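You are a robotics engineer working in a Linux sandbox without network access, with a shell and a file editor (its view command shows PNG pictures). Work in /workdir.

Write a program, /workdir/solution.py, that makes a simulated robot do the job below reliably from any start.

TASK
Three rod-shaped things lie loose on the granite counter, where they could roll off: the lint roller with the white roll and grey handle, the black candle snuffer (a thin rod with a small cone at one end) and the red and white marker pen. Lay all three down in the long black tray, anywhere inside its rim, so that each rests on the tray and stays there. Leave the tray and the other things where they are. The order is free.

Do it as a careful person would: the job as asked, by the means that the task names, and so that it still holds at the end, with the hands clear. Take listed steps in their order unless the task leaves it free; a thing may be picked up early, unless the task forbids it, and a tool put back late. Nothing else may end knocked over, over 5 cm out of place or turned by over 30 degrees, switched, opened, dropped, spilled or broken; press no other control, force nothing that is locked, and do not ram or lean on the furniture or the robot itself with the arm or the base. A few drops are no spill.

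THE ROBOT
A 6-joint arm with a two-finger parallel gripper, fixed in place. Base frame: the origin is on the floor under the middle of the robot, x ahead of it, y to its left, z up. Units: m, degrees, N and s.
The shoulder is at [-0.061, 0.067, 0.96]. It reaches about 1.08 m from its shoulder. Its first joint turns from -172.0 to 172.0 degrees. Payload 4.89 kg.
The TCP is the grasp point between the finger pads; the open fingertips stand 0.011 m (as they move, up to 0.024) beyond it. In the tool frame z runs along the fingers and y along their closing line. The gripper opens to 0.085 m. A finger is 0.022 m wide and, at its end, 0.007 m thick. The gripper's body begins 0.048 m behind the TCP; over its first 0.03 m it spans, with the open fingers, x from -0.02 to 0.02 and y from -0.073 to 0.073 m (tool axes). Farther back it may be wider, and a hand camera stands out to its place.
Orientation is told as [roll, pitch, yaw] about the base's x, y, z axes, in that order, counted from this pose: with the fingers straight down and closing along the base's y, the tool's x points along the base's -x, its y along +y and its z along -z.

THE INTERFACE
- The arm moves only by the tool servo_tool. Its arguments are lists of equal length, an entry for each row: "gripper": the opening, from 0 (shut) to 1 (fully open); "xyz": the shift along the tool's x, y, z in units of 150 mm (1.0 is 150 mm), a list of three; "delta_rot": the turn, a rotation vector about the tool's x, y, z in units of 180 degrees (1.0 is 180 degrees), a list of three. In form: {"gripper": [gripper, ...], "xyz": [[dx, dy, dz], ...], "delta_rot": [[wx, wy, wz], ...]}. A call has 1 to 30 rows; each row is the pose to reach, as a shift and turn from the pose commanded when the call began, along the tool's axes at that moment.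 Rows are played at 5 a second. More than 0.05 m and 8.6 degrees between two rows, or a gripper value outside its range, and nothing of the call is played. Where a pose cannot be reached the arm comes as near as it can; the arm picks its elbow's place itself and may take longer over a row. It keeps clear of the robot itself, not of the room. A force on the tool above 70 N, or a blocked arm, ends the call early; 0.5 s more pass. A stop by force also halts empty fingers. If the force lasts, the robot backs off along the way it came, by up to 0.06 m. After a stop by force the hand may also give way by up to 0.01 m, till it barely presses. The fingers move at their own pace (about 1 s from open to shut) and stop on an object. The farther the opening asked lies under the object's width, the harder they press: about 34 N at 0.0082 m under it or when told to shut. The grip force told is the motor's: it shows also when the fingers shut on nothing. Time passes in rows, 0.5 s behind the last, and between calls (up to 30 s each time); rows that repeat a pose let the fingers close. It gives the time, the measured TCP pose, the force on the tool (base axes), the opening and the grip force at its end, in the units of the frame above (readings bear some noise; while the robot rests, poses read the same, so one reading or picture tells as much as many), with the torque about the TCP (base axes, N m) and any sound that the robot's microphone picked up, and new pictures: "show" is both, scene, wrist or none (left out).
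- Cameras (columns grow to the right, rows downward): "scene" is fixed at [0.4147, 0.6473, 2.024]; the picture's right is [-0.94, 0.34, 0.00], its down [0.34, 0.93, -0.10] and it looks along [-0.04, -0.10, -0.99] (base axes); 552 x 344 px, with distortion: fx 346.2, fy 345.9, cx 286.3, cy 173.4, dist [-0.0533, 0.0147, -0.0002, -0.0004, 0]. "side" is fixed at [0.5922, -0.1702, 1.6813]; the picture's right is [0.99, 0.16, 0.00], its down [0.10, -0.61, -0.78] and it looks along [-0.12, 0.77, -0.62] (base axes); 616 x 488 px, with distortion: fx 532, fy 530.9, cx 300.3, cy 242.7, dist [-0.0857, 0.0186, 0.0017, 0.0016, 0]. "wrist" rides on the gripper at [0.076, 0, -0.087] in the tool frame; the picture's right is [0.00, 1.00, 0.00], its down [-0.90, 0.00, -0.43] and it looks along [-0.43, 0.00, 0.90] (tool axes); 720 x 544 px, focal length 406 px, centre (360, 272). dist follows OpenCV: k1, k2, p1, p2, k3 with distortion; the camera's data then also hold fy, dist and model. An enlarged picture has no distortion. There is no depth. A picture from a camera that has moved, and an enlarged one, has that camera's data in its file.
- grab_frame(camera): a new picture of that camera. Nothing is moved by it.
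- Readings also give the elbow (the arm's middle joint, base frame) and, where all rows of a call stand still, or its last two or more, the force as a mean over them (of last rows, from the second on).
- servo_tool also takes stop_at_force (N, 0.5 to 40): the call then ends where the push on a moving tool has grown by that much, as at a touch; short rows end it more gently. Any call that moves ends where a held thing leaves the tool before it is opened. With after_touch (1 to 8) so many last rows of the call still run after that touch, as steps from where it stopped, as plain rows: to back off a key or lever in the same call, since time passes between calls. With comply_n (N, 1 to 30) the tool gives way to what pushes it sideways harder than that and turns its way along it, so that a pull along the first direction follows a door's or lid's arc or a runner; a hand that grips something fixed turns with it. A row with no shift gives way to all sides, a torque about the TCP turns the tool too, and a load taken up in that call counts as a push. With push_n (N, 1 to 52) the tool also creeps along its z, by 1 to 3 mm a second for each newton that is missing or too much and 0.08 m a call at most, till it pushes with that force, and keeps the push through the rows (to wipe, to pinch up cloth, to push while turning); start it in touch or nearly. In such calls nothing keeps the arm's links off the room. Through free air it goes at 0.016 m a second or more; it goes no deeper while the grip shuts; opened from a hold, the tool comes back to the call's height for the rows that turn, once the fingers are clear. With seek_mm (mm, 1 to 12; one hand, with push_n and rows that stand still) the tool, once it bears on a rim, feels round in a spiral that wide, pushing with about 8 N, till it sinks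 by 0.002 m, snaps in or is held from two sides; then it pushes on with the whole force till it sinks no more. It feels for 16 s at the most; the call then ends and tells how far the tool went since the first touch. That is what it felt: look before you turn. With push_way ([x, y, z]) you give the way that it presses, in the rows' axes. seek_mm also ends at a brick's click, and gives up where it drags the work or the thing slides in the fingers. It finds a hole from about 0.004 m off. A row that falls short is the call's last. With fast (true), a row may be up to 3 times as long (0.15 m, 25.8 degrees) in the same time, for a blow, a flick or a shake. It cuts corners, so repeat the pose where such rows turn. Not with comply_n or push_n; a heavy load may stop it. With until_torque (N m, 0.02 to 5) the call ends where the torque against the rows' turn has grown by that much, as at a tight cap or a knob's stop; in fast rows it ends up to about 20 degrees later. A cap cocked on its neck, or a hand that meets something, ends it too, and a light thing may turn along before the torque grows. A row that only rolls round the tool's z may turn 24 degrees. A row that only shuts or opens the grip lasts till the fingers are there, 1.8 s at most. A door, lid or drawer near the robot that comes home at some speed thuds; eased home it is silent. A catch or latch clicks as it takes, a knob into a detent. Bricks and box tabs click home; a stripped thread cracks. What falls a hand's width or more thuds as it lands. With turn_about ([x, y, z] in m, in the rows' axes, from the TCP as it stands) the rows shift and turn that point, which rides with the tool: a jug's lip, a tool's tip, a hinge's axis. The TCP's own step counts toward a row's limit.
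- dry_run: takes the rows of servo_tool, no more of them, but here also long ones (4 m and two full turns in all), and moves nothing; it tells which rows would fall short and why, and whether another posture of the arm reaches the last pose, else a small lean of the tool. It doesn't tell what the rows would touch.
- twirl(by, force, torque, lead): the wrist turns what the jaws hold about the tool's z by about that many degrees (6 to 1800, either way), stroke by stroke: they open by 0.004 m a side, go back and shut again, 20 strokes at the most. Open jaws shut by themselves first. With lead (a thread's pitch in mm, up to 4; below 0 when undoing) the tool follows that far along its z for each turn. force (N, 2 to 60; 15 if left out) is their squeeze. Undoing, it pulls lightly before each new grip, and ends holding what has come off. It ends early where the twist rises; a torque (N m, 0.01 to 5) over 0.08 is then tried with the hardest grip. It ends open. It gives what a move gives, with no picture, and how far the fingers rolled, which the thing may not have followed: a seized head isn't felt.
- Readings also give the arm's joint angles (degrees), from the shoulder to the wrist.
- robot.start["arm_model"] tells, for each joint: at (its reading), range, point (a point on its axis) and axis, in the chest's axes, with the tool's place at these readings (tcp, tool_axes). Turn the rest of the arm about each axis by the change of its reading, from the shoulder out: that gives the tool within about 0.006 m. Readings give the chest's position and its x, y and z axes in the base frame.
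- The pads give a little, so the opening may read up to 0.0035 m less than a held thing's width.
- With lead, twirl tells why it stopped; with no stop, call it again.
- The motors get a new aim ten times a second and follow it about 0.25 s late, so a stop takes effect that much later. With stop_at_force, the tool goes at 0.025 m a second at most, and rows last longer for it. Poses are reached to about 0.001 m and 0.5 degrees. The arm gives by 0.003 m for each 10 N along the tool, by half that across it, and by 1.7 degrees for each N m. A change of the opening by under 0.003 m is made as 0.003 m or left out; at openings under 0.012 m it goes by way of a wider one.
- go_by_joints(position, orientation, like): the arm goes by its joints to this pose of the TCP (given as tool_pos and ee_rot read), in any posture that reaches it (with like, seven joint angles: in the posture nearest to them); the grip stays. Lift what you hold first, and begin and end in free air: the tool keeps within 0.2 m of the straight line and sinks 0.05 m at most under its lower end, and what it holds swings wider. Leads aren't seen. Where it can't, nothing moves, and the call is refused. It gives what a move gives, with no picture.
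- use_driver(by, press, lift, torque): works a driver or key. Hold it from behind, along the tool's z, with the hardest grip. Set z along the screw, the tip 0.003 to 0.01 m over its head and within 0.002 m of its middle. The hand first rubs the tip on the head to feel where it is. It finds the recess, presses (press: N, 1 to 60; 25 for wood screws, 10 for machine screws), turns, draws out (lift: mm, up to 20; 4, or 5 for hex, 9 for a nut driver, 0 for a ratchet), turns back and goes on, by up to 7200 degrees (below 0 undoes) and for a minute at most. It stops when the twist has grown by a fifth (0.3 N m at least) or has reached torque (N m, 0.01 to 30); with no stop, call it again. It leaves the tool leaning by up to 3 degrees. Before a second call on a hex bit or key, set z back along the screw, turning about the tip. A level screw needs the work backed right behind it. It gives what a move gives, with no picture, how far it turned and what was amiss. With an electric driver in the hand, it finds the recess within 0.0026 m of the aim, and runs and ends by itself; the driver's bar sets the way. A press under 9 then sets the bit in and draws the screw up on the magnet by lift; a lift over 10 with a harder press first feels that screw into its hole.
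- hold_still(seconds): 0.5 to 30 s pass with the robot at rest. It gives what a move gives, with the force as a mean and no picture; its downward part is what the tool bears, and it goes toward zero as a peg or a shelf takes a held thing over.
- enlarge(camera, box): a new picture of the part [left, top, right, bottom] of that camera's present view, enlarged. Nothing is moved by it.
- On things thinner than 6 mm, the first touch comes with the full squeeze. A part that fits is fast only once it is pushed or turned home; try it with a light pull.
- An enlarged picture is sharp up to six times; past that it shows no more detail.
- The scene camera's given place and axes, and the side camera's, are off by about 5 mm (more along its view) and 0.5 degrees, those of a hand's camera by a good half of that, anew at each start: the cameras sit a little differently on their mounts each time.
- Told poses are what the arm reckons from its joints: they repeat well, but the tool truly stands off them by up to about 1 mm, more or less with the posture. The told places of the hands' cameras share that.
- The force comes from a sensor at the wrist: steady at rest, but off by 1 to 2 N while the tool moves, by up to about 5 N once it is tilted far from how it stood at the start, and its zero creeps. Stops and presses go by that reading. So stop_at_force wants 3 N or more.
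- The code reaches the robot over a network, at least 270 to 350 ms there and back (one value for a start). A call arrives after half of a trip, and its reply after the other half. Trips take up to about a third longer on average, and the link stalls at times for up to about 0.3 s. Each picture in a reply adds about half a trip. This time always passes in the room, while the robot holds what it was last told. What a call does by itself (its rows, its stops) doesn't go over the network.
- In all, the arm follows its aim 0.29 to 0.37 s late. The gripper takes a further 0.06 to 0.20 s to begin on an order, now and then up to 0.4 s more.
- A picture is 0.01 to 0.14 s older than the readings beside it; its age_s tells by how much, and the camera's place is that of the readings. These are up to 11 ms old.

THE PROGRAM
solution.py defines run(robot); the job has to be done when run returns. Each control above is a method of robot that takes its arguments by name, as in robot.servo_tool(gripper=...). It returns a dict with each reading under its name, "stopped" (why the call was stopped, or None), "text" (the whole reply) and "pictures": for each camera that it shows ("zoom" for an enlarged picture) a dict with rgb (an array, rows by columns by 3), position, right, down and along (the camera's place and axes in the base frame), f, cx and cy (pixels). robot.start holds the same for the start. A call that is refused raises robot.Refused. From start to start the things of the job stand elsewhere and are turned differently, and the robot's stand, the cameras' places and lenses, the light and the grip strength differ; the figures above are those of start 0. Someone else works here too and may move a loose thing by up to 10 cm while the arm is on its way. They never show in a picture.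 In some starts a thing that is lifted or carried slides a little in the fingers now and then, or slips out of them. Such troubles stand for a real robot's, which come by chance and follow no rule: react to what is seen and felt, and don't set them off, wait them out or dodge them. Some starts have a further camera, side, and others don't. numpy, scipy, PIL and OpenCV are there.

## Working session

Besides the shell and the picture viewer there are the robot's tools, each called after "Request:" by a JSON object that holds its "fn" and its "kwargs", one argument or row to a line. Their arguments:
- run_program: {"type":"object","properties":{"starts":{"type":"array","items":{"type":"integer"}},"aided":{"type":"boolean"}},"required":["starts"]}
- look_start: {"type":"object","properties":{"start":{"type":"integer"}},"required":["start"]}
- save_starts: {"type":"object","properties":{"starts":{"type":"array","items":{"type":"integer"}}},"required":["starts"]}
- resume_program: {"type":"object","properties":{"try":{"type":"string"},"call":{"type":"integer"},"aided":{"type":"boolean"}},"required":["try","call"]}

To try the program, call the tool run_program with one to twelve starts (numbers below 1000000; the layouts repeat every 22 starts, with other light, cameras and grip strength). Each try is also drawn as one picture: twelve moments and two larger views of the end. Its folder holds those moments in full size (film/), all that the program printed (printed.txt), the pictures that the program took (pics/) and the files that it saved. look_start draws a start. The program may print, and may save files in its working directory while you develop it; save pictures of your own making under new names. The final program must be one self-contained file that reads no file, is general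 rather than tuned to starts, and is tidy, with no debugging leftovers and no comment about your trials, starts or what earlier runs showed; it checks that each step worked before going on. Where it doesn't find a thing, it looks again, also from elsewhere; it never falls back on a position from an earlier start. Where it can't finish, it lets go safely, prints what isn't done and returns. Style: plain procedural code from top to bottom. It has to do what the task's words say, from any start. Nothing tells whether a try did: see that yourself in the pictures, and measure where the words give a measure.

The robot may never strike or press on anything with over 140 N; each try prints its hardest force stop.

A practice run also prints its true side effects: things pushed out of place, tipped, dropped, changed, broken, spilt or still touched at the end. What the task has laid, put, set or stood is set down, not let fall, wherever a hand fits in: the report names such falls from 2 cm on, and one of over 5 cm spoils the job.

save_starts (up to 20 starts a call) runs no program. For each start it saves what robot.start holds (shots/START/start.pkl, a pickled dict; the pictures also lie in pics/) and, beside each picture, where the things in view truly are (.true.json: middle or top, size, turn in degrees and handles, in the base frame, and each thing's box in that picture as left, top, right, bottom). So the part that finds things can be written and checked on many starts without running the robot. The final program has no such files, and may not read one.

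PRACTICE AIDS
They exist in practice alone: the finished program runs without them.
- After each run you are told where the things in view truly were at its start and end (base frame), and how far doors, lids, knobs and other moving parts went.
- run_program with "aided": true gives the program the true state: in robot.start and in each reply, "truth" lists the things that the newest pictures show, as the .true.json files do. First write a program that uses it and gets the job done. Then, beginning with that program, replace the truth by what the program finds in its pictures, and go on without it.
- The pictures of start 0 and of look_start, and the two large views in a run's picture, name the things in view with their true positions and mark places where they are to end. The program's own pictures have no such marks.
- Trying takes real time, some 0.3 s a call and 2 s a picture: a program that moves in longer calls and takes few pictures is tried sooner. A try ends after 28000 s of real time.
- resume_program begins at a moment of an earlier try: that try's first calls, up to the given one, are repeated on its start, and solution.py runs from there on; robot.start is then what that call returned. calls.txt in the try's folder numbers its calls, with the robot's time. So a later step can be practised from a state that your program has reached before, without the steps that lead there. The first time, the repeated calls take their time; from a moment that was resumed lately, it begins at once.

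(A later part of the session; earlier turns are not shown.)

```bash
cd /workdir && ls && cat build.sh && cat src/a_head.py src/b_geom.py
```

```text
build.sh
data.py
dev.py
m1.py
m2.py
mont.py
pics
q1.py
q2.py
q3.py
q4.py
q5.py
q6.py
q7.py
q8.py
runs
shots
solution.py
src
src_v1
start0
summ.py
t_plan.py
t_see.py
v
w1.py
w10.py
w11.py
w2.py
w3.py
w4.py
w5.py
w6.py
w7.py
w8.py
w9.py
#!/bin/bash
cd /workdir
( for f in a_head b_geom c_see d_plan e_move f_job "$@"; do cat src/$f.py; [ $f != a_head ] && echo; done ) > solution.py
python -c "import ast;ast.parse(open('solution.py').read())" && wc -l solution.py
"""Lay the lint roller, the candle snuffer and the marker pen in the long black tray.

Lengths are in metres and angles in radians, in the base frame.
The place of a thing is (x, y, z, yaw, tilt, roll about its length).
The pose of the hand is (x, y, z, yaw, roll, pitch): the fingers start straight down and are
turned about the vertical, then about the line across the jaws, then about their closing line.
A grip is (spot along the thing, yaw of the hand against the thing, roll, pitch, set-back of the
TCP behind the thing's axis).
"""
import itertools

import cv2
import numpy as np
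from scipy.optimize import least_squares
from scipy.spatial.transform import Rotation

DEG = np.pi / 180
UP = np.array([0.0, 0.0, 1.0])

# ---------------------------------------------------------------- sizes

FINGERS_DOWN = np.diag([-1.0, 1.0, -1.0])
FULL_GAP = 0.085
SHOULDER = np.array([0.06, 0.0, 0.96])
UPPER_ARM, FOREARM, WRIST_LINK, WRIST_SIDE, ARM_SIDE, HAND_LENGTH = 0.425, 0.392, 0.1, 0.127, 0.134, 0.242

COUNTER_Z = 0.934
TRAY_FLOOR = 0.004
TRAY_RIM = 0.022
TRAY_OUTER = np.array([0.2, 0.06])
TRAY_INNER = np.array([0.193, 0.053])

# Boxes (x0, x1, y0, y1, z0, z1) from the middle of the counter's front edge; y runs to the back.
SLAB, BAY, POST, SHELF_FRONT, BACK_WALL, SIDE_WALL = 0.028, 0.271, 0.043, 0.204, 0.509, 0.584
FURNITURE = [(-1.0, 1.0, 0.0, 0.6, -0.9, -0.015),
             (-1.0, 1.0, SHELF_FRONT, 0.6, 0.335, 1.2),
             (-1.0, -BAY, SHELF_FRONT, 0.6, 0.0, 1.2),
             (BAY, BAY + 0.06, SHELF_FRONT, 0.6, 0.0, 1.2),
             (BAY, 1.0, SHELF_FRONT, 0.6, 0.3, 1.2),
             (SIDE_WALL - 0.07, 1.0, SHELF_FRONT, 0.6, 0.0, 1.2),
             (-1.0, 1.0, BACK_WALL, 0.6, 0.0, 1.2),
             (SIDE_WALL, 1.0, -0.27, 0.6, -0.9, 1.2),
             (-1.0, -0.455, 0.02, 0.6, 0.0, 1.2)]

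# Round parts: (along, height, radius) at either end, and the colour.
PARTS = {
    "marker pen": [((-0.0675, 0.0, 0.0085), (-0.06, 0.0, 0.0085), "red"),
                   ((-0.06, 0.0, 0.0085), (0.019, 0.0, 0.0085), "white"),
                   ((0.019, 0.0, 0.009), (0.0675, 0.0, 0.009), "red")],
    "lint roller": [((-0.107, 0.0, 0.0135), (0.008, 0.0, 0.0125), "grey"),
                    ((0.008, 0.0, 0.0255), (0.1085, 0.0, 0.0255), "white")],
    "candle snuffer": [((-0.109, 0.005, 0.0045), (-0.058, 0.015, 0.0045), "glaze"),
                       ((-0.058, 0.015, 0.0023), (0.062, 0.042, 0.0023), "dark"),
                       ((0.062, 0.042, 0.0023), (0.088, 0.042, 0.0023), "dark"),
                       ((0.09, 0.041, 0.004), (0.0925, 0.002, 0.017), "dark")],
    "cookie tin": [((0.0, 0.003, 0.037), (0.0, 0.014, 0.037), "red"),
                   ((0.0, 0.014, 0.037), (0.0, 0.185, 0.037), "green"),
                   ((0.0, 0.185, 0.037), (0.0, 0.231, 0.039), "red")],
    "penguin": [((0.0, 0.019, 0.026), (0.0, 0.066, 0.027), "glaze"),
                ((0.0, 0.08, 0.02), (0.0, 0.086, 0.02), "red"),
                ((0.0, 0.093, 0.02), (0.0, 0.107, 0.02), "glaze")],
}
RODS = ["marker pen", "lint roller", "candle snuffer"]
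ROUND = ["marker pen", "lint roller"]
# The room that a standing thing takes up, as cylinders (radius, bottom, top).
STANDING = {"cookie tin": [(0.039, 0.0, 0.19), (0.042, 0.19, 0.231)],
            "penguin": [(0.038, 0.0, 0.07), (0.03, 0.07, 0.121)]}
# The ways in which a rod rests on level ground: (height of its origin, tilt, roll).
RESTS = {"marker pen": [(0.009, 0.0, 0.0)],
         "lint roller": [(0.0255, 0.0, 0.0)],
         "candle snuffer": [(0.0, 0.0, 0.0), (0.011, -3 * DEG, 105 * DEG), (0.011, -3 * DEG, -105 * DEG)]}

# Middle and spread of (log green, log red/green, log green/blue), counted from the granite's.
GRANITE = np.array([3.95, 0.44, 0.58])
COLOURS = {"granite": ((0.1, 0.0, 0.0), (0.33, 0.1, 0.15)),
           "wood": ((0.85, 0.09, 0.24), (0.33, 0.1, 0.2)),
           "white": ((1.35, -0.35, -0.5), (0.3, 0.12, 0.15)),
           "grey": ((0.75, -0.33, -0.5), (0.33, 0.12, 0.15)),
           "glaze": ((0.05, -0.3, -0.42), (0.35, 0.12, 0.15)),
           "black": ((-0.6, -0.1, -0.22), (0.35, 0.17, 0.22)),
           "red": ((0.0, 0.65, -0.38), (0.55, 0.25, 0.25)),
           "green": ((0.0, -0.55, 0.0), (0.45, 0.15, 0.2))}
CHANNELS = [*COLOURS, "dark", "edge"]
EDGE = CHANNELS.index("edge")

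# Where a rod may be held, the best spot first, and the spot above which it balances.
SPOTS = {"marker pen": [0.0, -0.018, 0.018, -0.036, 0.036],
         "lint roller": [0.03, 0.05, 0.07, -0.02, -0.045],
         "candle snuffer": [0.015, 0.035, -0.01, -0.035]}

TIP_CLEARANCE = 0.002
LEAST_ROOM = 0.002
AMPLE_ROOM = 0.015
HOVER = 0.09
ROLLS = np.arange(-42, 43, 7) * DEG
PITCHES = np.arange(-40, 41, 10) * DEG
CARRY_HEIGHTS = (0.04, 0.05, 0.068, 0.095, 0.135)
NO_WAY = 50.0

# Poses of the hand to look from, in the counter's frame: (x, y, height, yaw, pitch), angles in degrees.
LOOKOUTS = [(0.12, -0.03, 0.28, 0, -20), (-0.14, -0.03, 0.28, 0, -20), (0.02, -0.01, 0.27, -55, -10),
            (0.16, -0.01, 0.27, 55, -10), (0.35, -0.01, 0.26, 0, -10)]
FURTHER_LOOKOUTS = [(0.3, 0.02, 0.2, -35, 0), (0.1, 0.1, 0.2, 0, -25), (-0.1, 0.0, 0.28, 45, -20),
                    (-0.26, -0.06, 0.27, 10, -15)]

# ---------------------------------------------------------------- geometry


def wrap(angle):
    return (angle + np.pi) % (2 * np.pi) - np.pi


def unit(vectors):
    return vectors / np.maximum(np.linalg.norm(vectors, axis=-1, keepdims=True), 1e-9)


def axes_of(places):
    return Rotation.from_euler("ZYX", places[..., 3:]).as_matrix()


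def turned(places, vectors):
    """Vectors (m, 3) of a thing's own frame, in the base frame for the place or each of the places."""
    return np.asarray(vectors, float) @ axes_of(places).swapaxes(-1, -2)


def placed(places, points):
    return places[..., None, :3] + turned(places, points)


def local(place, points):
    return (points - place[:3]) @ axes_of(place)


def tool_axes(poses):
    return Rotation.from_euler("ZXY", poses[..., 3:]).as_matrix() @ FINGERS_DOWN


def backed_off(poses, distance):
    moved = np.array(poses)
    moved[..., :3] -= distance * tool_axes(poses)[..., 2]
    return moved


def raised(poses, height):
    return poses + np.array([0, 0, height, 0, 0, 0])


def parts_of(name):
    """The thing's parts as (start, end, start radius, end radius, colour) in its own frame."""
    return [(np.array([start[0], 0, start[1]]), np.array([end[0], 0, end[1]]), start[2], end[2], colour)
            for start, end, colour in PARTS[name]]


def balls_of(name):
    """Rows (x, y, z, radius) that fill the thing, in its own frame."""
    rows = []
    for start, end, first, last, _ in parts_of(name):
        length = np.linalg.norm(end - start)
        inset = min(0.6 * min(first, last) / length, 0.5)
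        for share in np.linspace(inset, 1 - min(0.6 * last / length, 0.5), int(length / 0.016) + 2):
            rows.append([*(start + share * (end - start)), first + share * (last - first)])
    return np.array(rows)


def axis_at(name, spot):
    """The point on the rod's axis at this spot, the axis' direction and the radius there."""
    for start, end, first, last, _ in parts_of(name):
        if spot <= end[0]:
            share = (spot - start[0]) / (end[0] - start[0])
            return start + share * (end - start), unit(end - start), first + share * (last - first)


def spread_over(frame, xs, ys, yaws, rest=(0, 0, 0)):
    """Places at all these coordinates and yaws of the frame, resting on it in this way."""
    x, y, yaw = np.reshape(np.meshgrid(xs, ys, yaws), (3, -1))
    return np.c_[placed(frame, np.c_[x, y, 0 * x + rest[0]]), frame[3] + yaw, np.tile(rest[1:], (len(x), 1))]


def nearest_rest(name, place):
    return min(RESTS[name], key=lambda rest: abs(wrap(rest[2] - place[5])))


def ground_under(world, places):
    """The height of the counter or of the tray's floor under each of the places."""
    over_tray = (abs(local(world["tray"], places[..., :3])[..., :2]) < TRAY_OUTER).all(-1)
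    return COUNTER_Z + TRAY_FLOOR * over_tray


def lies_in_tray(world, name):
    """Whether the rod rests on the tray's floor, all of it inside the rim."""
    place, balls = world[name], balls_of(name)
    height, tilt, _ = nearest_rest(name, place)
    inside = abs(local(world["tray"], placed(place, balls[:, :3]))[:, :2]) + 0.5 * balls[:, 3:] < TRAY_INNER
    return inside.all() and place[2] - height < COUNTER_Z + TRAY_FLOOR + 0.005 and abs(place[4] - tilt) < 4 * DEG


# ---------------------------------------------------------------- room to move
# An obstacle is an upright prism: (x, y, yaw, half length, half width, rounding, bottom, top).


def box_prisms(place, boxes):
    rows = []
    for x0, x1, y0, y1, z0, z1 in boxes:
        x, y, z = placed(place, [[(x0 + x1) / 2, (y0 + y1) / 2, 0]])[0]
        rows.append([x, y, place[3], (x1 - x0) / 2, (y1 - y0) / 2, 0, z + z0, z + z1])
    return rows


def prisms_of(name, place):
    if name == "counter":
        return box_prisms(place, FURNITURE)
    if name == "tray":
        (a, b), (c, d) = TRAY_OUTER, TRAY_INNER
        walls = [(-a, a, d, b), (-a, a, -b, -d), (c, a, -b, b), (-a, -c, -b, b)]
        corners = [(*sorted([i * (c - 0.005), i * a]), *sorted([j * (d - 0.005), j * b]))
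                   for i in (-1, 1) for j in (-1, 1)]
        return box_prisms(place, [(*wall, 0, TRAY_RIM) for wall in walls + corners])
    if name in STANDING:
        return [[*place[:2], 0, 0, 0, radius, COUNTER_Z + bottom, COUNTER_Z + top]
                for radius, bottom, top in STANDING[name]]
    rows = []
    for start, end, first, last, _ in parts_of(name):
        (x0, y0, z0), (x1, y1, z1) = placed(place, [start, end])
        radius, length = max(first, last), np.hypot(x1 - x0, y1 - y0)
        if length > abs(z1 - z0):
            shape = [length / 2, radius, 0, COUNTER_Z, max(z0, z1) + radius]
        else:
            shape = [0, 0, radius, COUNTER_Z, max(z0, z1) + first]
        rows.append([(x0 + x1) / 2, (y0 + y1) / 2, np.arctan2(y1 - y0, x1 - x0), *shape])
    return rows


def obstacles(world, without=()):
    return [row for name, place in world.items() if name not in without for row in prisms_of(name, place)]


def room(balls, prisms):
    """The least distance between the balls (n, m, 4) and the prisms, for each of the n cases."""
    x, y, z, radius = np.moveaxis(balls.astype(np.float32), -1, 0).copy()
    least = np.full(x.shape, 1.0, np.float32)
    for px, py, yaw, length, width, rounding, bottom, top in np.array(prisms, np.float32):
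        cos, sin = np.cos(yaw), np.sin(yaw)
        along = np.maximum(abs((x - px) * cos + (y - py) * sin) - length, 0)
        across = np.maximum(abs((y - py) * cos - (x - px) * sin) - width, 0)
        flat = np.maximum(np.sqrt(along ** 2 + across ** 2) - rounding, 0)
        high = np.maximum(np.maximum(bottom - z, z - top), 0)
        np.minimum(least, flat ** 2 + high ** 2, out=least)
    return (np.sqrt(least) - radius).min(-1)


def tip_depth(gap):
    """How far the fingertips stand beyond the TCP at this opening."""
    return 0.024 - 0.013 * ((gap - 0.009) / 0.076) ** 2


def tip_drop(poses, gap):
    """How far the lowest corner of the fingertips lies under the TCP."""
    x, y, z = tool_axes(poses)[..., 2, :].T
    return 0.011 * abs(x) + (gap / 2 + 0.007) * abs(y) - tip_depth(gap) * z


def finger_balls(gap):
    """Rows (x, y, z, radius) that cover the fingers, in the tool frame."""
    finger = [(0.007, 0.0035, 0.004, 0.0045), (0.0055, 0.006, 0.015, 0.007),
              (0.004, 0.008, 0.03, 0.009), (0.004, 0.016, 0.05, 0.017)]
    return np.array([[i * x, j * (gap / 2 + out), tip_depth(gap) - back, radius]
                     for x, out, back, radius in finger for i in (-1, 1) for j in (-1, 1)])


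def hand_balls(gap):
    """Rows (x, y, z, radius) that cover the knuckles, the palm, the camera and the wrist."""
    knuckle = 0.032 + 0.5 * gap / 2
    return np.array([[0, knuckle, -0.055, 0.024], [0, -knuckle, -0.055, 0.024],
                     [0, 0.046, -0.085, 0.026], [0, -0.046, -0.085, 0.026], [0, 0, -0.08, 0.04],
                     [0.081, 0, -0.097, 0.032], [0.05, 0, -0.105, 0.02], [-0.04, 0, -0.11, 0.024],
                     *[[0, 0, -back, 0.05] for back in (0.115, 0.15, 0.185, 0.22, 0.25, 0.27)]])


def on_hand(poses, balls):
    centres = poses[:, None, :3] + balls[:, :3] @ tool_axes(poses).transpose(0, 2, 1)
    return np.concatenate([centres, np.broadcast_to(balls[:, 3:], (len(poses), len(balls), 1))], -1)


def arm_at(poses):
    """Balls that cover the arm at these poses, and how well the joints stay inside their ranges."""
    axes = tool_axes(poses)
    wrist = poses[:, :3] - HAND_LENGTH * axes[..., 2]
    x, y, _ = (wrist - SHOULDER).T
    bearing = np.arctan2(y, x) - np.arcsin(np.minimum(ARM_SIDE / np.hypot(x, y), 1))
    left = np.stack([-np.sin(bearing), np.cos(bearing), 0 * bearing], -1)
    link = unit(np.cross(axes[..., 2], left))
    bend = wrist - WRIST_LINK * link
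    end = bend - WRIST_SIDE * left
    span = np.linalg.norm(end - SHOULDER, axis=-1, keepdims=True)
    out = (end - SHOULDER) / span
    along = np.minimum((span ** 2 + UPPER_ARM ** 2 - FOREARM ** 2) / (2 * span), UPPER_ARM)
    elbow = SHOULDER + along * out + np.sqrt(UPPER_ARM ** 2 - along ** 2) * np.cross(out, left)
    centres = [wrist - 0.05 * link, bend, bend - 0.025 * link, bend - 0.06 * left, end, end - 0.025 * left]
    centres += [end + share * (elbow - end) for share in (0.15, 0.3, 0.5, 0.75)]
    balls = np.concatenate([np.stack(centres, 1), np.full((len(poses), len(centres), 1), 0.055)], -1)
    twist = np.arctan2((link * axes[..., 1]).sum(-1), -(link * axes[..., 0]).sum(-1))
    twist = wrap(twist - bearing + poses[:, 3]) + bearing - poses[:, 3]
    slack = np.minimum(0.5 * (UPPER_ARM + FOREARM - 0.005 - span[:, 0]), 0.05 * (165 * DEG - abs(twist)))
    return balls, slack


def robot_room(poses, gap, prisms, load=None):
    """The room that the robot has at each pose; load holds the balls of what it carries."""
    arm, slack = arm_at(poses)
    hand = np.vstack([finger_balls(gap), hand_balls(gap)] + ([] if load is None else [load]))
    return np.minimum(room(np.concatenate([on_hand(poses, hand), arm], 1), prisms), slack)


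def tightness(distance):
    """A cost that is zero with ample room and grows as the room shrinks."""
    return 4 * np.maximum(1 - distance / AMPLE_ROOM, 0) ** 2
```

```bash
cd /workdir && cat src/c_see.py src/e_move.py src/f_job.py
```

```text
# ---------------------------------------------------------------- seeing
# A view is a camera's place and lens with maps of its picture at several scales. The channels of
# a map are: the likelihood of each colour, the doubled direction of the edges, and what is unhidden.
# A probe is a spot on a thing where a colour or an edge shows: (point, axis, radius, angle round the
# axis, whether the edge runs round the axis rather than along it, channel).


def camera_of(picture, mount=np.zeros(6)):
    """The picture's camera, corrected by the shift and turn with which it sits on its mount."""
    axes = np.array([picture["right"], picture["down"], picture["along"]]).T
    return {"position": picture["position"] + axes @ mount[:3],
            "axes": axes @ Rotation.from_rotvec(mount[3:]).as_matrix(),
            "f": picture["f"], "centre": np.array([picture["cx"], picture["cy"]])}


def project(camera, points):
    seen = (points - camera["position"]) @ camera["axes"]
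    return seen[..., :2] / np.maximum(seen[..., 2:], 0.01) * camera["f"] + camera["centre"]


def onto_counter(camera, pixels):
    rays = np.c_[(pixels - camera["centre"]) / camera["f"], np.ones(len(pixels))] @ camera["axes"].T
    return camera["position"] + rays * (COUNTER_Z - camera["position"][2]) / rays[:, 2:]


def log_colours(picture):
    rgb = np.asarray(picture["rgb"], np.float32)
    if picture.get("dist") is not None:
        lens = [np.array([[picture["f"], 0, picture["cx"]], [0, fy, picture["cy"]], [0, 0, 1]])
                for fy in (picture["fy"], picture["f"])]
        rgb = cv2.undistort(rgb, lens[0], np.array(picture["dist"]), None, lens[1])
    return np.log(cv2.GaussianBlur(rgb, (0, 0), 0.9) + 10)


def shades(logs):
    return np.stack([logs[..., 1], logs[..., 0] - logs[..., 1], logs[..., 1] - logs[..., 2]], -1)


def finger_mask(camera, pose, gap, shape):
    """One where the picture is clear of the fingers, else zero."""
    mask = np.ones(shape, np.float32)
    for side in (-1, 1):
        corners = [[x, side * (gap / 2 + out), z] for x in (-0.014, 0.014)
                   for out, z in ((-0.001, tip_depth(gap) + 0.002), (0.011, tip_depth(gap)), (-0.001, -0.07), (0.06, -0.06))]
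        pixels = project(camera, pose[:3] + corners @ tool_axes(pose).T)
        cv2.fillConvexPoly(mask, cv2.convexHull(pixels.astype(np.int32)), 0)
    return mask


def view_of(picture, granite, mount=np.zeros(6)):
    camera, logs = camera_of(picture, mount), log_colours(picture)
    shade = shades(logs) - granite.astype(np.float32)
    shade[..., 1] = np.minimum(shade[..., 1], COLOURS["red"][0][1])
    odds = np.stack([np.exp(-0.5 * (((shade - np.float32(middle)) / np.float32(spread)) ** 2).sum(-1))
                     for middle, spread in COLOURS.values()], -1)
    dx, dy = (cv2.Sobel(logs, cv2.CV_32F, *order, scale=1 / 8) for order in ((1, 0), (0, 1)))
    thin = cv2.Canny((1000 * dx).astype(np.int16), (1000 * dy).astype(np.int16), 15, 15, L2gradient=True) > 0
    xx, xy, yy = (dx * dx).mean(-1), (dx * dy).mean(-1), (dy * dy).mean(-1)
    edges = np.stack([yy - xx, -2 * xy], -1) * (thin / (xx + yy + 0.05 ** 2))[..., None]
    clear = np.ones(thin.shape, np.float32)
    if "pose" in picture:
        clear = finger_mask(camera, picture["pose"], picture["gap"], thin.shape)
    around = cv2.medianBlur((40 * logs[..., 0]).astype(np.uint8), 91) / np.float32(40)
    dark = np.clip((around - logs[..., 0]) / 0.3, 0, 1)
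    level = np.dstack([odds / (odds.sum(-1, keepdims=True) + 0.005), dark, edges, np.ones_like(clear)]) * clear[..., None]
    maps = []
    for scale in range(5):
        maps.append(cv2.GaussianBlur(level, (0, 0), 1.0))
        maps[-1][..., EDGE:EDGE + 2] *= 2.5 * 1.6 ** scale
        maps[-1][[0, -1]], maps[-1][:, [0, -1]] = 0, 0
        level = cv2.pyrDown(level)
    return dict(camera, maps=maps)


def line_probes(start, end, shows, spacing, radii=(0, 0), angle=0):
    """Probes along a line, or along a round part at this angle from the side that faces the camera."""
    start, end = np.array(start, float), np.array(end, float)
    count = int(np.linalg.norm(end - start) / spacing) + 1
    shares = (np.arange(count) + 0.5) / count
    return [[*(start + share * (end - start)), *unit(end - start), radius, angle, 0, CHANNELS.index(shows)]
            for share, radius in zip(shares, np.interp(shares, (0, 1), radii))]


def ring_probes(centre, axis, radius, spacing):
    """Probes round the end of a round part, on the side that faces the camera."""
    count = int(2.4 * radius / spacing) + 1
    return [[*centre, *axis, radius, angle, 1, EDGE] for angle in 1.2 * ((2 * np.arange(count) + 1) / count - 1)]


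def probes_of(name, spacing):
    probes = []
    if name == "counter":
        for shows, y, z in (("edge", 0, 0), ("edge", 0, -SLAB), ("wood", -0.015, -SLAB), ("wood", -0.05, -SLAB),
                            ("granite", 0.015, 0), ("granite", 0.07, 0), ("granite", 0.15, 0)):
            probes += line_probes((-0.45, y, z), (SIDE_WALL, y, z), shows, 5 * spacing)
        for shows, x, z in (("edge", SIDE_WALL, 0), ("wood", SIDE_WALL + 0.02, 0), ("granite", SIDE_WALL - 0.02, 0)):
            probes += line_probes((x, 0, z), (x, SHELF_FRONT, z), shows, spacing)
        probes += line_probes((-BAY, BACK_WALL, 0), (BAY, BACK_WALL, 0), "edge", 4 * spacing)
        for side in (-1, 1):
            inner, outer = side * BAY, side * (BAY + POST)
            probes += line_probes((inner, SHELF_FRONT, 0), (inner, BACK_WALL, 0), "edge", 3 * spacing)
            probes += line_probes((inner, SHELF_FRONT, 0), (outer, SHELF_FRONT, 0), "edge", spacing)
            for x, shows in ((inner, "edge"), ((inner + outer) / 2, "wood"), (outer, "edge")):
                probes += line_probes((x, SHELF_FRONT, 0), (x, SHELF_FRONT, 0.25), shows, 3 * spacing)
    elif name == "tray":
        length, width = TRAY_OUTER - 0.001
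        for side in (-1, 1):
            for shows, out, z in (("edge", 0, TRAY_RIM), ("black", -0.025, TRAY_FLOOR), ("granite", 0.015, 0)):
                x, y = length + out, width + out
                probes += line_probes((0.02 - x, side * y, z), (x - 0.02, side * y, z), shows, 3 * spacing)
                probes += line_probes((side * x, 0.02 - y, z), (side * x, y - 0.02, z), shows, spacing)
    else:
        for start, end, first, last, colour in parts_of(name):
            for shows, angle in (("edge", -85), ("edge", 85), (colour, -30), (colour, 30)):
                probes += line_probes(start, end, shows, spacing, (first, last), angle * DEG)
            for centre, radius in ((start, first), (end, last)):
                probes += ring_probes(centre, unit(end - start), radius, spacing / 2) if radius > 0.004 else []
    return np.array(probes, np.float32)


def cross(a, b):
    return np.array([a[1] * b[2] - a[2] * b[1], a[2] * b[0] - a[0] * b[2], a[0] * b[1] - a[1] * b[0]])


def likeness(probes, places, views, blur):
    """How well the probes match the views at each of the places: about 0 by chance and 1 at best."""
    radius, angle, ring, channel = probes[:, 6:].T
    sin, cos, edge = np.sin(angle), np.cos(angle), channel == EDGE
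    axes = axes_of(places).astype(np.float32)
    found, seen = np.zeros((2, len(places), len(probes)), np.float32)
    for view in views:
        turn = (np.float32(view["axes"].T) @ axes).swapaxes(0, 1)
        origin = np.float32((places[:, :3] - view["position"]) @ view["axes"])
        point, axis = turn @ probes[:, :3].T + origin.T[..., None], turn @ probes[:, 3:6].T
        side = cross(axis, point)
        side /= np.sqrt((side * side).sum(0) + 1e-12)
        front = cross(axis, side)
        point += radius * sin * side + radius * cos * front
        u, v, _ = cross((1 - ring) * axis + ring * cos * side - ring * sin * front, point)
        pixel = np.linalg.norm(origin, axis=1).mean() / view["f"]
        scale = int(np.clip(round(np.log2(blur / pixel)), 0, len(view["maps"]) - 1))
        maps, centre = view["maps"][scale], np.float32(view["centre"] / 2 ** scale + 0.5)
        zoom = np.float32(view["f"] / 2 ** scale) / np.maximum(point[2], 0.001)
        column, row = (np.clip(point[i] * zoom + centre[i], 0, maps.shape[1 - i] - 1).astype(np.int32) for i in (0, 1))
        at, maps = (row * maps.shape[1] + column) * maps.shape[2], maps.ravel()
        value = maps[at + channel.astype(np.int32)]
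        along = (value * (v * v - u * u) - maps[at + EDGE + 1] * 2 * u * v) / (u * u + v * v + 1e-12)
        found += np.where(edge, np.minimum(along, 1), value)
        seen += maps[at + EDGE + 2]
    return sum(found[:, kind].sum(1) / (seen[:, kind].sum(1) + 0.3 * kind.sum()) for kind in (edge, ~edge))


def best_apart(places, scores, count, apart):
    """The best of the places, no two of them nearer to each other than this."""
    order, chosen = np.argsort(-scores)[:60 * count], []
    ends = placed(places[order], [[-0.08, 0, 0], [0.08, 0, 0.03]])
    free = np.ones(len(order), bool)
    while free.any() and len(chosen) < count:
        chosen.append(free.argmax())
        free &= np.linalg.norm(ends - ends[chosen[-1]], axis=-1).max(-1) > apart
    return places[order[chosen]]


def climb(name, places, views, freedom, stages):
    """Improve the places by ever smaller random steps; gives the best one and its likeness."""
    random = np.random.default_rng(0)
    for blur, count in stages:
        probes = probes_of(name, 0.006 + 1.5 * blur)
        places = best_apart(places, likeness(probes, places, views, blur), count, 2 * blur)
        for size in np.repeat([1.2, 0.7, 0.35], 1 + np.count_nonzero(freedom) // 4) * blur:
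            steps = size * np.array(freedom) * random.normal(size=(30, 6))
            steps[0] = 0
            tries = np.concatenate([placed(places, steps[:, :3]), places[:, None, 3:] + steps[:, 3:]], -1)
            tries[..., 2] = places[:, None, 2] + steps[:, 2]
            scores = likeness(probes, tries.reshape(-1, 6), views, blur).reshape(len(places), -1)
            places = tries[np.arange(len(places)), scores.argmax(1)]
    return places[scores.max(1).argmax()], scores.max()


def search(name, places, views, count=40):
    """The most promising of a great many places."""
    probes = probes_of(name, 0.04)
    scores = [likeness(probes, places[i:i + 500], views, 0.008) for i in range(0, len(places), 500)]
    return best_apart(places, np.concatenate(scores), count, 0.02)



def granite_pairs(pictures, counter):
    """For each two pictures, the pixels at which they show the same spots of the granite."""
    x, y = np.meshgrid(np.arange(-0.4, 0.55, 0.001), np.arange(0, 0.35, 0.001))
    grid = placed(counter, np.stack([x, y, 0 * x], -1))
    pixels = [np.float32(project(camera_of(picture), grid)) for picture in pictures]
    flats = [cv2.remap(log_colours(picture)[..., 0], at, None, cv2.INTER_CUBIC) for picture, at in zip(pictures, pixels)]
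    flats = [flat - cv2.GaussianBlur(flat, (0, 0), 6) for flat in flats]
    for i, j in itertools.combinations(range(len(pictures)), 2):
        pairs = []
        for row, column in itertools.product(*(range(36, size - 36, 25) for size in x.shape)):
            patch = flats[i][row - 16:row + 17, column - 16:column + 17]
            if 0.03 < patch.std() < 0.3:
                match = cv2.matchTemplate(flats[j][row - 36:row + 37, column - 36:column + 37], patch, cv2.TM_CCOEFF_NORMED)
                _, best, _, (right, down) = cv2.minMaxLoc(match)
                if best > 0.85:
                    pairs.append([pixels[i][row, column], pixels[j][row + down - 20, column + right - 20]])
        if pairs:
            yield pictures[i], pictures[j], *np.swapaxes(pairs, 0, 1)


def calibrate(pictures, counter):
    """How the hand's camera sits on its mount: so that all pictures agree on where the granite's spots are."""
    pairs = list(granite_pairs(pictures, counter))

    def misses(mount):
        apart = [onto_counter(camera_of(one, mount), here) - onto_counter(camera_of(other, mount), there)
                 for one, other, here, there in pairs]
        return np.concatenate([0.2 * mount] + [miss[:, :2].ravel() for miss in apart])

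    return least_squares(misses, np.zeros(6), loss="cauchy", f_scale=0.0007, x_scale=0.003, gtol=None).x

# ---------------------------------------------------------------- moving


def hand_pose(job):
    reading = job["reading"]
    yaw, roll, pitch = Rotation.from_euler("xyz", reading["ee_rot"], degrees=True).as_euler("ZXY")
    bearing = reading["joint angles"][0] * DEG
    return np.r_[reading["tool_pos"], bearing + wrap(yaw - bearing), roll, pitch]


def play(job, poses, gaps, **options):
    """Send the poses as rows; tells whether all of them were played."""
    gaps = np.broadcast_to(gaps, len(poses))
    for first in range(0, len(poses), 30):
        here, rows = hand_pose(job), poses[first:first + 30]
        axes = tool_axes(here)
        try:
            job["reading"] = job["robot"].servo_tool(
                gripper=(gaps[first:first + 30] / FULL_GAP).tolist(),
                xyz=((rows[:, :3] - here[:3]) @ axes / 0.15).tolist(),
                delta_rot=(Rotation.from_matrix(axes.T @ tool_axes(rows)).as_rotvec() / np.pi).tolist(),
                **options)
        except job["robot"].Refused as refusal:
            print("A move was refused:", refusal)
            return False
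        if job["reading"]["stopped"]:
            return False
    return True


def move(job, goal, gap, step=0.04, **options):
    """Go straight to the goal, starting and ending softly, by at most this step in a row."""
    start = hand_pose(job)
    turn = np.linalg.norm(goal[3:] - start[3:]) + abs(goal[4:] - start[4:]).max()
    rows = max(np.linalg.norm(goal[:3] - start[:3]) / step, turn / (7.5 * DEG))
    speeds = np.ones(int(rows) + 3)
    speeds[[0, -1]], speeds[[1, -2]] = 0.3, 0.7
    shares = np.r_[np.cumsum(speeds) / speeds.sum(), 1]
    return play(job, start + shares[:, None] * (goal - start), gap, **options)


def follow(job, route, gap, step=0.04):
    return all(abs(pose - hand_pose(job)).max() < 0.004 or move(job, pose, gap, step) for pose in route)


def set_gap(job, gaps):
    """Stand still and take the fingers through these openings."""
    play(job, np.tile(hand_pose(job), (len(gaps), 1)), np.array(gaps))


def travel(job, world, goal):
    """Take the open, empty hand to the goal; tells whether it got there."""
    route = plan_route(world, hand_pose(job), goal, FULL_GAP)
    return bool(route) and follow(job, route, FULL_GAP)


def look_from(job, world, x, y, height, yaw, pitch):
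    """Take a picture from a pose of the hand that is given in the counter's frame."""
    counter = world["counter"]
    travel(job, world, facing_out(np.r_[placed(counter, [[x, y, height]])[0], counter[3] + (90 + yaw) * DEG, 0, pitch * DEG]))
    return take_picture(job)


def take_picture(job):
    picture = job["robot"].grab_frame(camera="wrist")["pictures"]["wrist"]
    return dict(picture, pose=hand_pose(job), gap=job["reading"]["finger_gap"])

# ---------------------------------------------------------------- the job
# The world holds the place of each thing that has been found.


def find_counter(job, world):
    """Place the counter roughly, from the fixed cameras; tells whether it was found."""
    places = np.vstack([spread_over(np.array([0, 0, COUNTER_Z, yaw, 0, 0]), np.arange(-0.5, 0.5, 0.04),
                                    np.arange(0.4, 1.0, 0.025), [0]) for yaw in np.arange(0, 360, 3) * DEG])
    for camera in ["scene", *job["robot"].start["pictures"]]:
        views = [view_of(job["robot"].grab_frame(camera=camera)["pictures"][camera], GRANITE)]
        place, score = climb("counter", search("counter", places, views), views, [1, 1, 0, 2.5, 0, 0],
                             [(0.016, 40), (0.008, 12), (0.004, 4)])
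        if score > 0.5:
            world["counter"] = place
            return True
    return False


def survey(job, world):
    pass


def unchanged(job, world, wanted=None, held=None):
    pass


def next_plan(job, world):
    """The plan for the next rod that can be laid; None if there is none."""
    if "tray" not in world:
        return None
    left = [name for name in RODS if name in world and not (name in job["laid"] and lies_in_tray(world, name))]
    for name in sorted(left, key=lambda name: -ground_under(world, world[name])):
        ways = list_grips(world, name)
        for way, missed in itertools.product(ways, job["missed"]):
            way["cost"] += 2 * (abs(way["pose"] - missed).dot([1, 1, 1, 0.1, 0.1, 0.1]) < 0.015)
        plan = plan_transfer(world, name, ways, [other for other in left if other != name and not lies_in_tray(world, other)])
        if plan:
            return plan
    return None


def holds(job, plan):
    return abs(job["reading"]["finger_gap"] - plan["width"]) < max(0.3 * plan["width"], 0.003)


def let_go(job, world, gap):
    """Open the fingers a little, draw them back as far as there is room, and open them fully."""
    set_gap(job, [gap, gap])
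    here = hand_pose(job)
    ways_out = np.array([backed_off(here, HOVER), backed_off(here, 0.06), raised(here, 0.05), backed_off(here, 0.03)])
    move(job, ways_out[np.minimum(robot_room(ways_out, FULL_GAP, obstacles(world)), 0.006).argmax()], gap, 0.015)
    set_gap(job, [FULL_GAP])


def take(job, world, plan):
    """Go to the rod and grip it; tells whether it is held as planned."""
    name, gap = plan["name"], plan["gap"]
    if travel(job, world, backed_off(plan["pose"], HOVER)) and unchanged(job, world, wanted=name):
        set_gap(job, [gap])
        if move(job, plan["pose"], gap, 0.005, stop_at_force=6) and unchanged(job, world, wanted=name):
            set_gap(job, [0, 0])
            if holds(job, plan) and unchanged(job, world, wanted=name):
                return True
        let_go(job, world, gap)
    job["missed"].append(plan["pose"])
    return False


def set_down(job, plan, goal):
    """Lower the held rod until it bears; tells whether that was near the goal."""
    move(job, raised(goal, 0.008), 0, 0.005, stop_at_force=4)
    if holds(job, plan):
        move(job, raised(goal, -0.012), 0, 0.001, stop_at_force=3)
    return holds(job, plan) and hand_pose(job)[2] < goal[2] + 0.015


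def put_back(job, world, plan):
    """Set the held rod down where it was taken or, with no way back, right below the hand."""
    route = plan_carry(world, dict(plan, pose=hand_pose(job)), plan["pose"])
    if route:
        follow(job, route, 0, 0.025)
    below = hand_pose(job)
    below[2] = plan["pose"][2]
    if holds(job, plan):
        set_down(job, plan, below)


def lay(job, world, plan):
    """Carry the held rod to its slot and set it down; tells whether all went as planned."""
    name = plan["name"]
    job["laid"].discard(name)
    if follow(job, plan["route"], 0, 0.025) and unchanged(job, world, held=name) and set_down(job, plan, plan["goal"]):
        world[name] = plan["slot"]
        job["laid"].add(name)
    elif holds(job, plan):
        put_back(job, world, plan)
    let_go(job, world, release_gap(plan["width"]))
    return name in job["laid"] and unchanged(job, world)


def run(robot):
    job, world = {"robot": robot, "reading": robot.start, "laid": set(), "missed": []}, {}
    if find_counter(job, world):
        survey(job, world)
        for _ in range(10):
            plan = next_plan(job, world)
            if not plan:
                break
            while plan and take(job, world, plan) and lay(job, world, plan):
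                plan = next_plan(job, world)
            survey(job, world)
    for name in RODS:
        if "tray" not in world or name not in world:
            print(f"Not done: the {name if 'tray' in world else 'tray for the ' + name} was not found.")
        else:
            print(f"The {name} lies in the tray." if lies_in_tray(world, name) else f"Not done: the {name} does not lie in the tray.")
```

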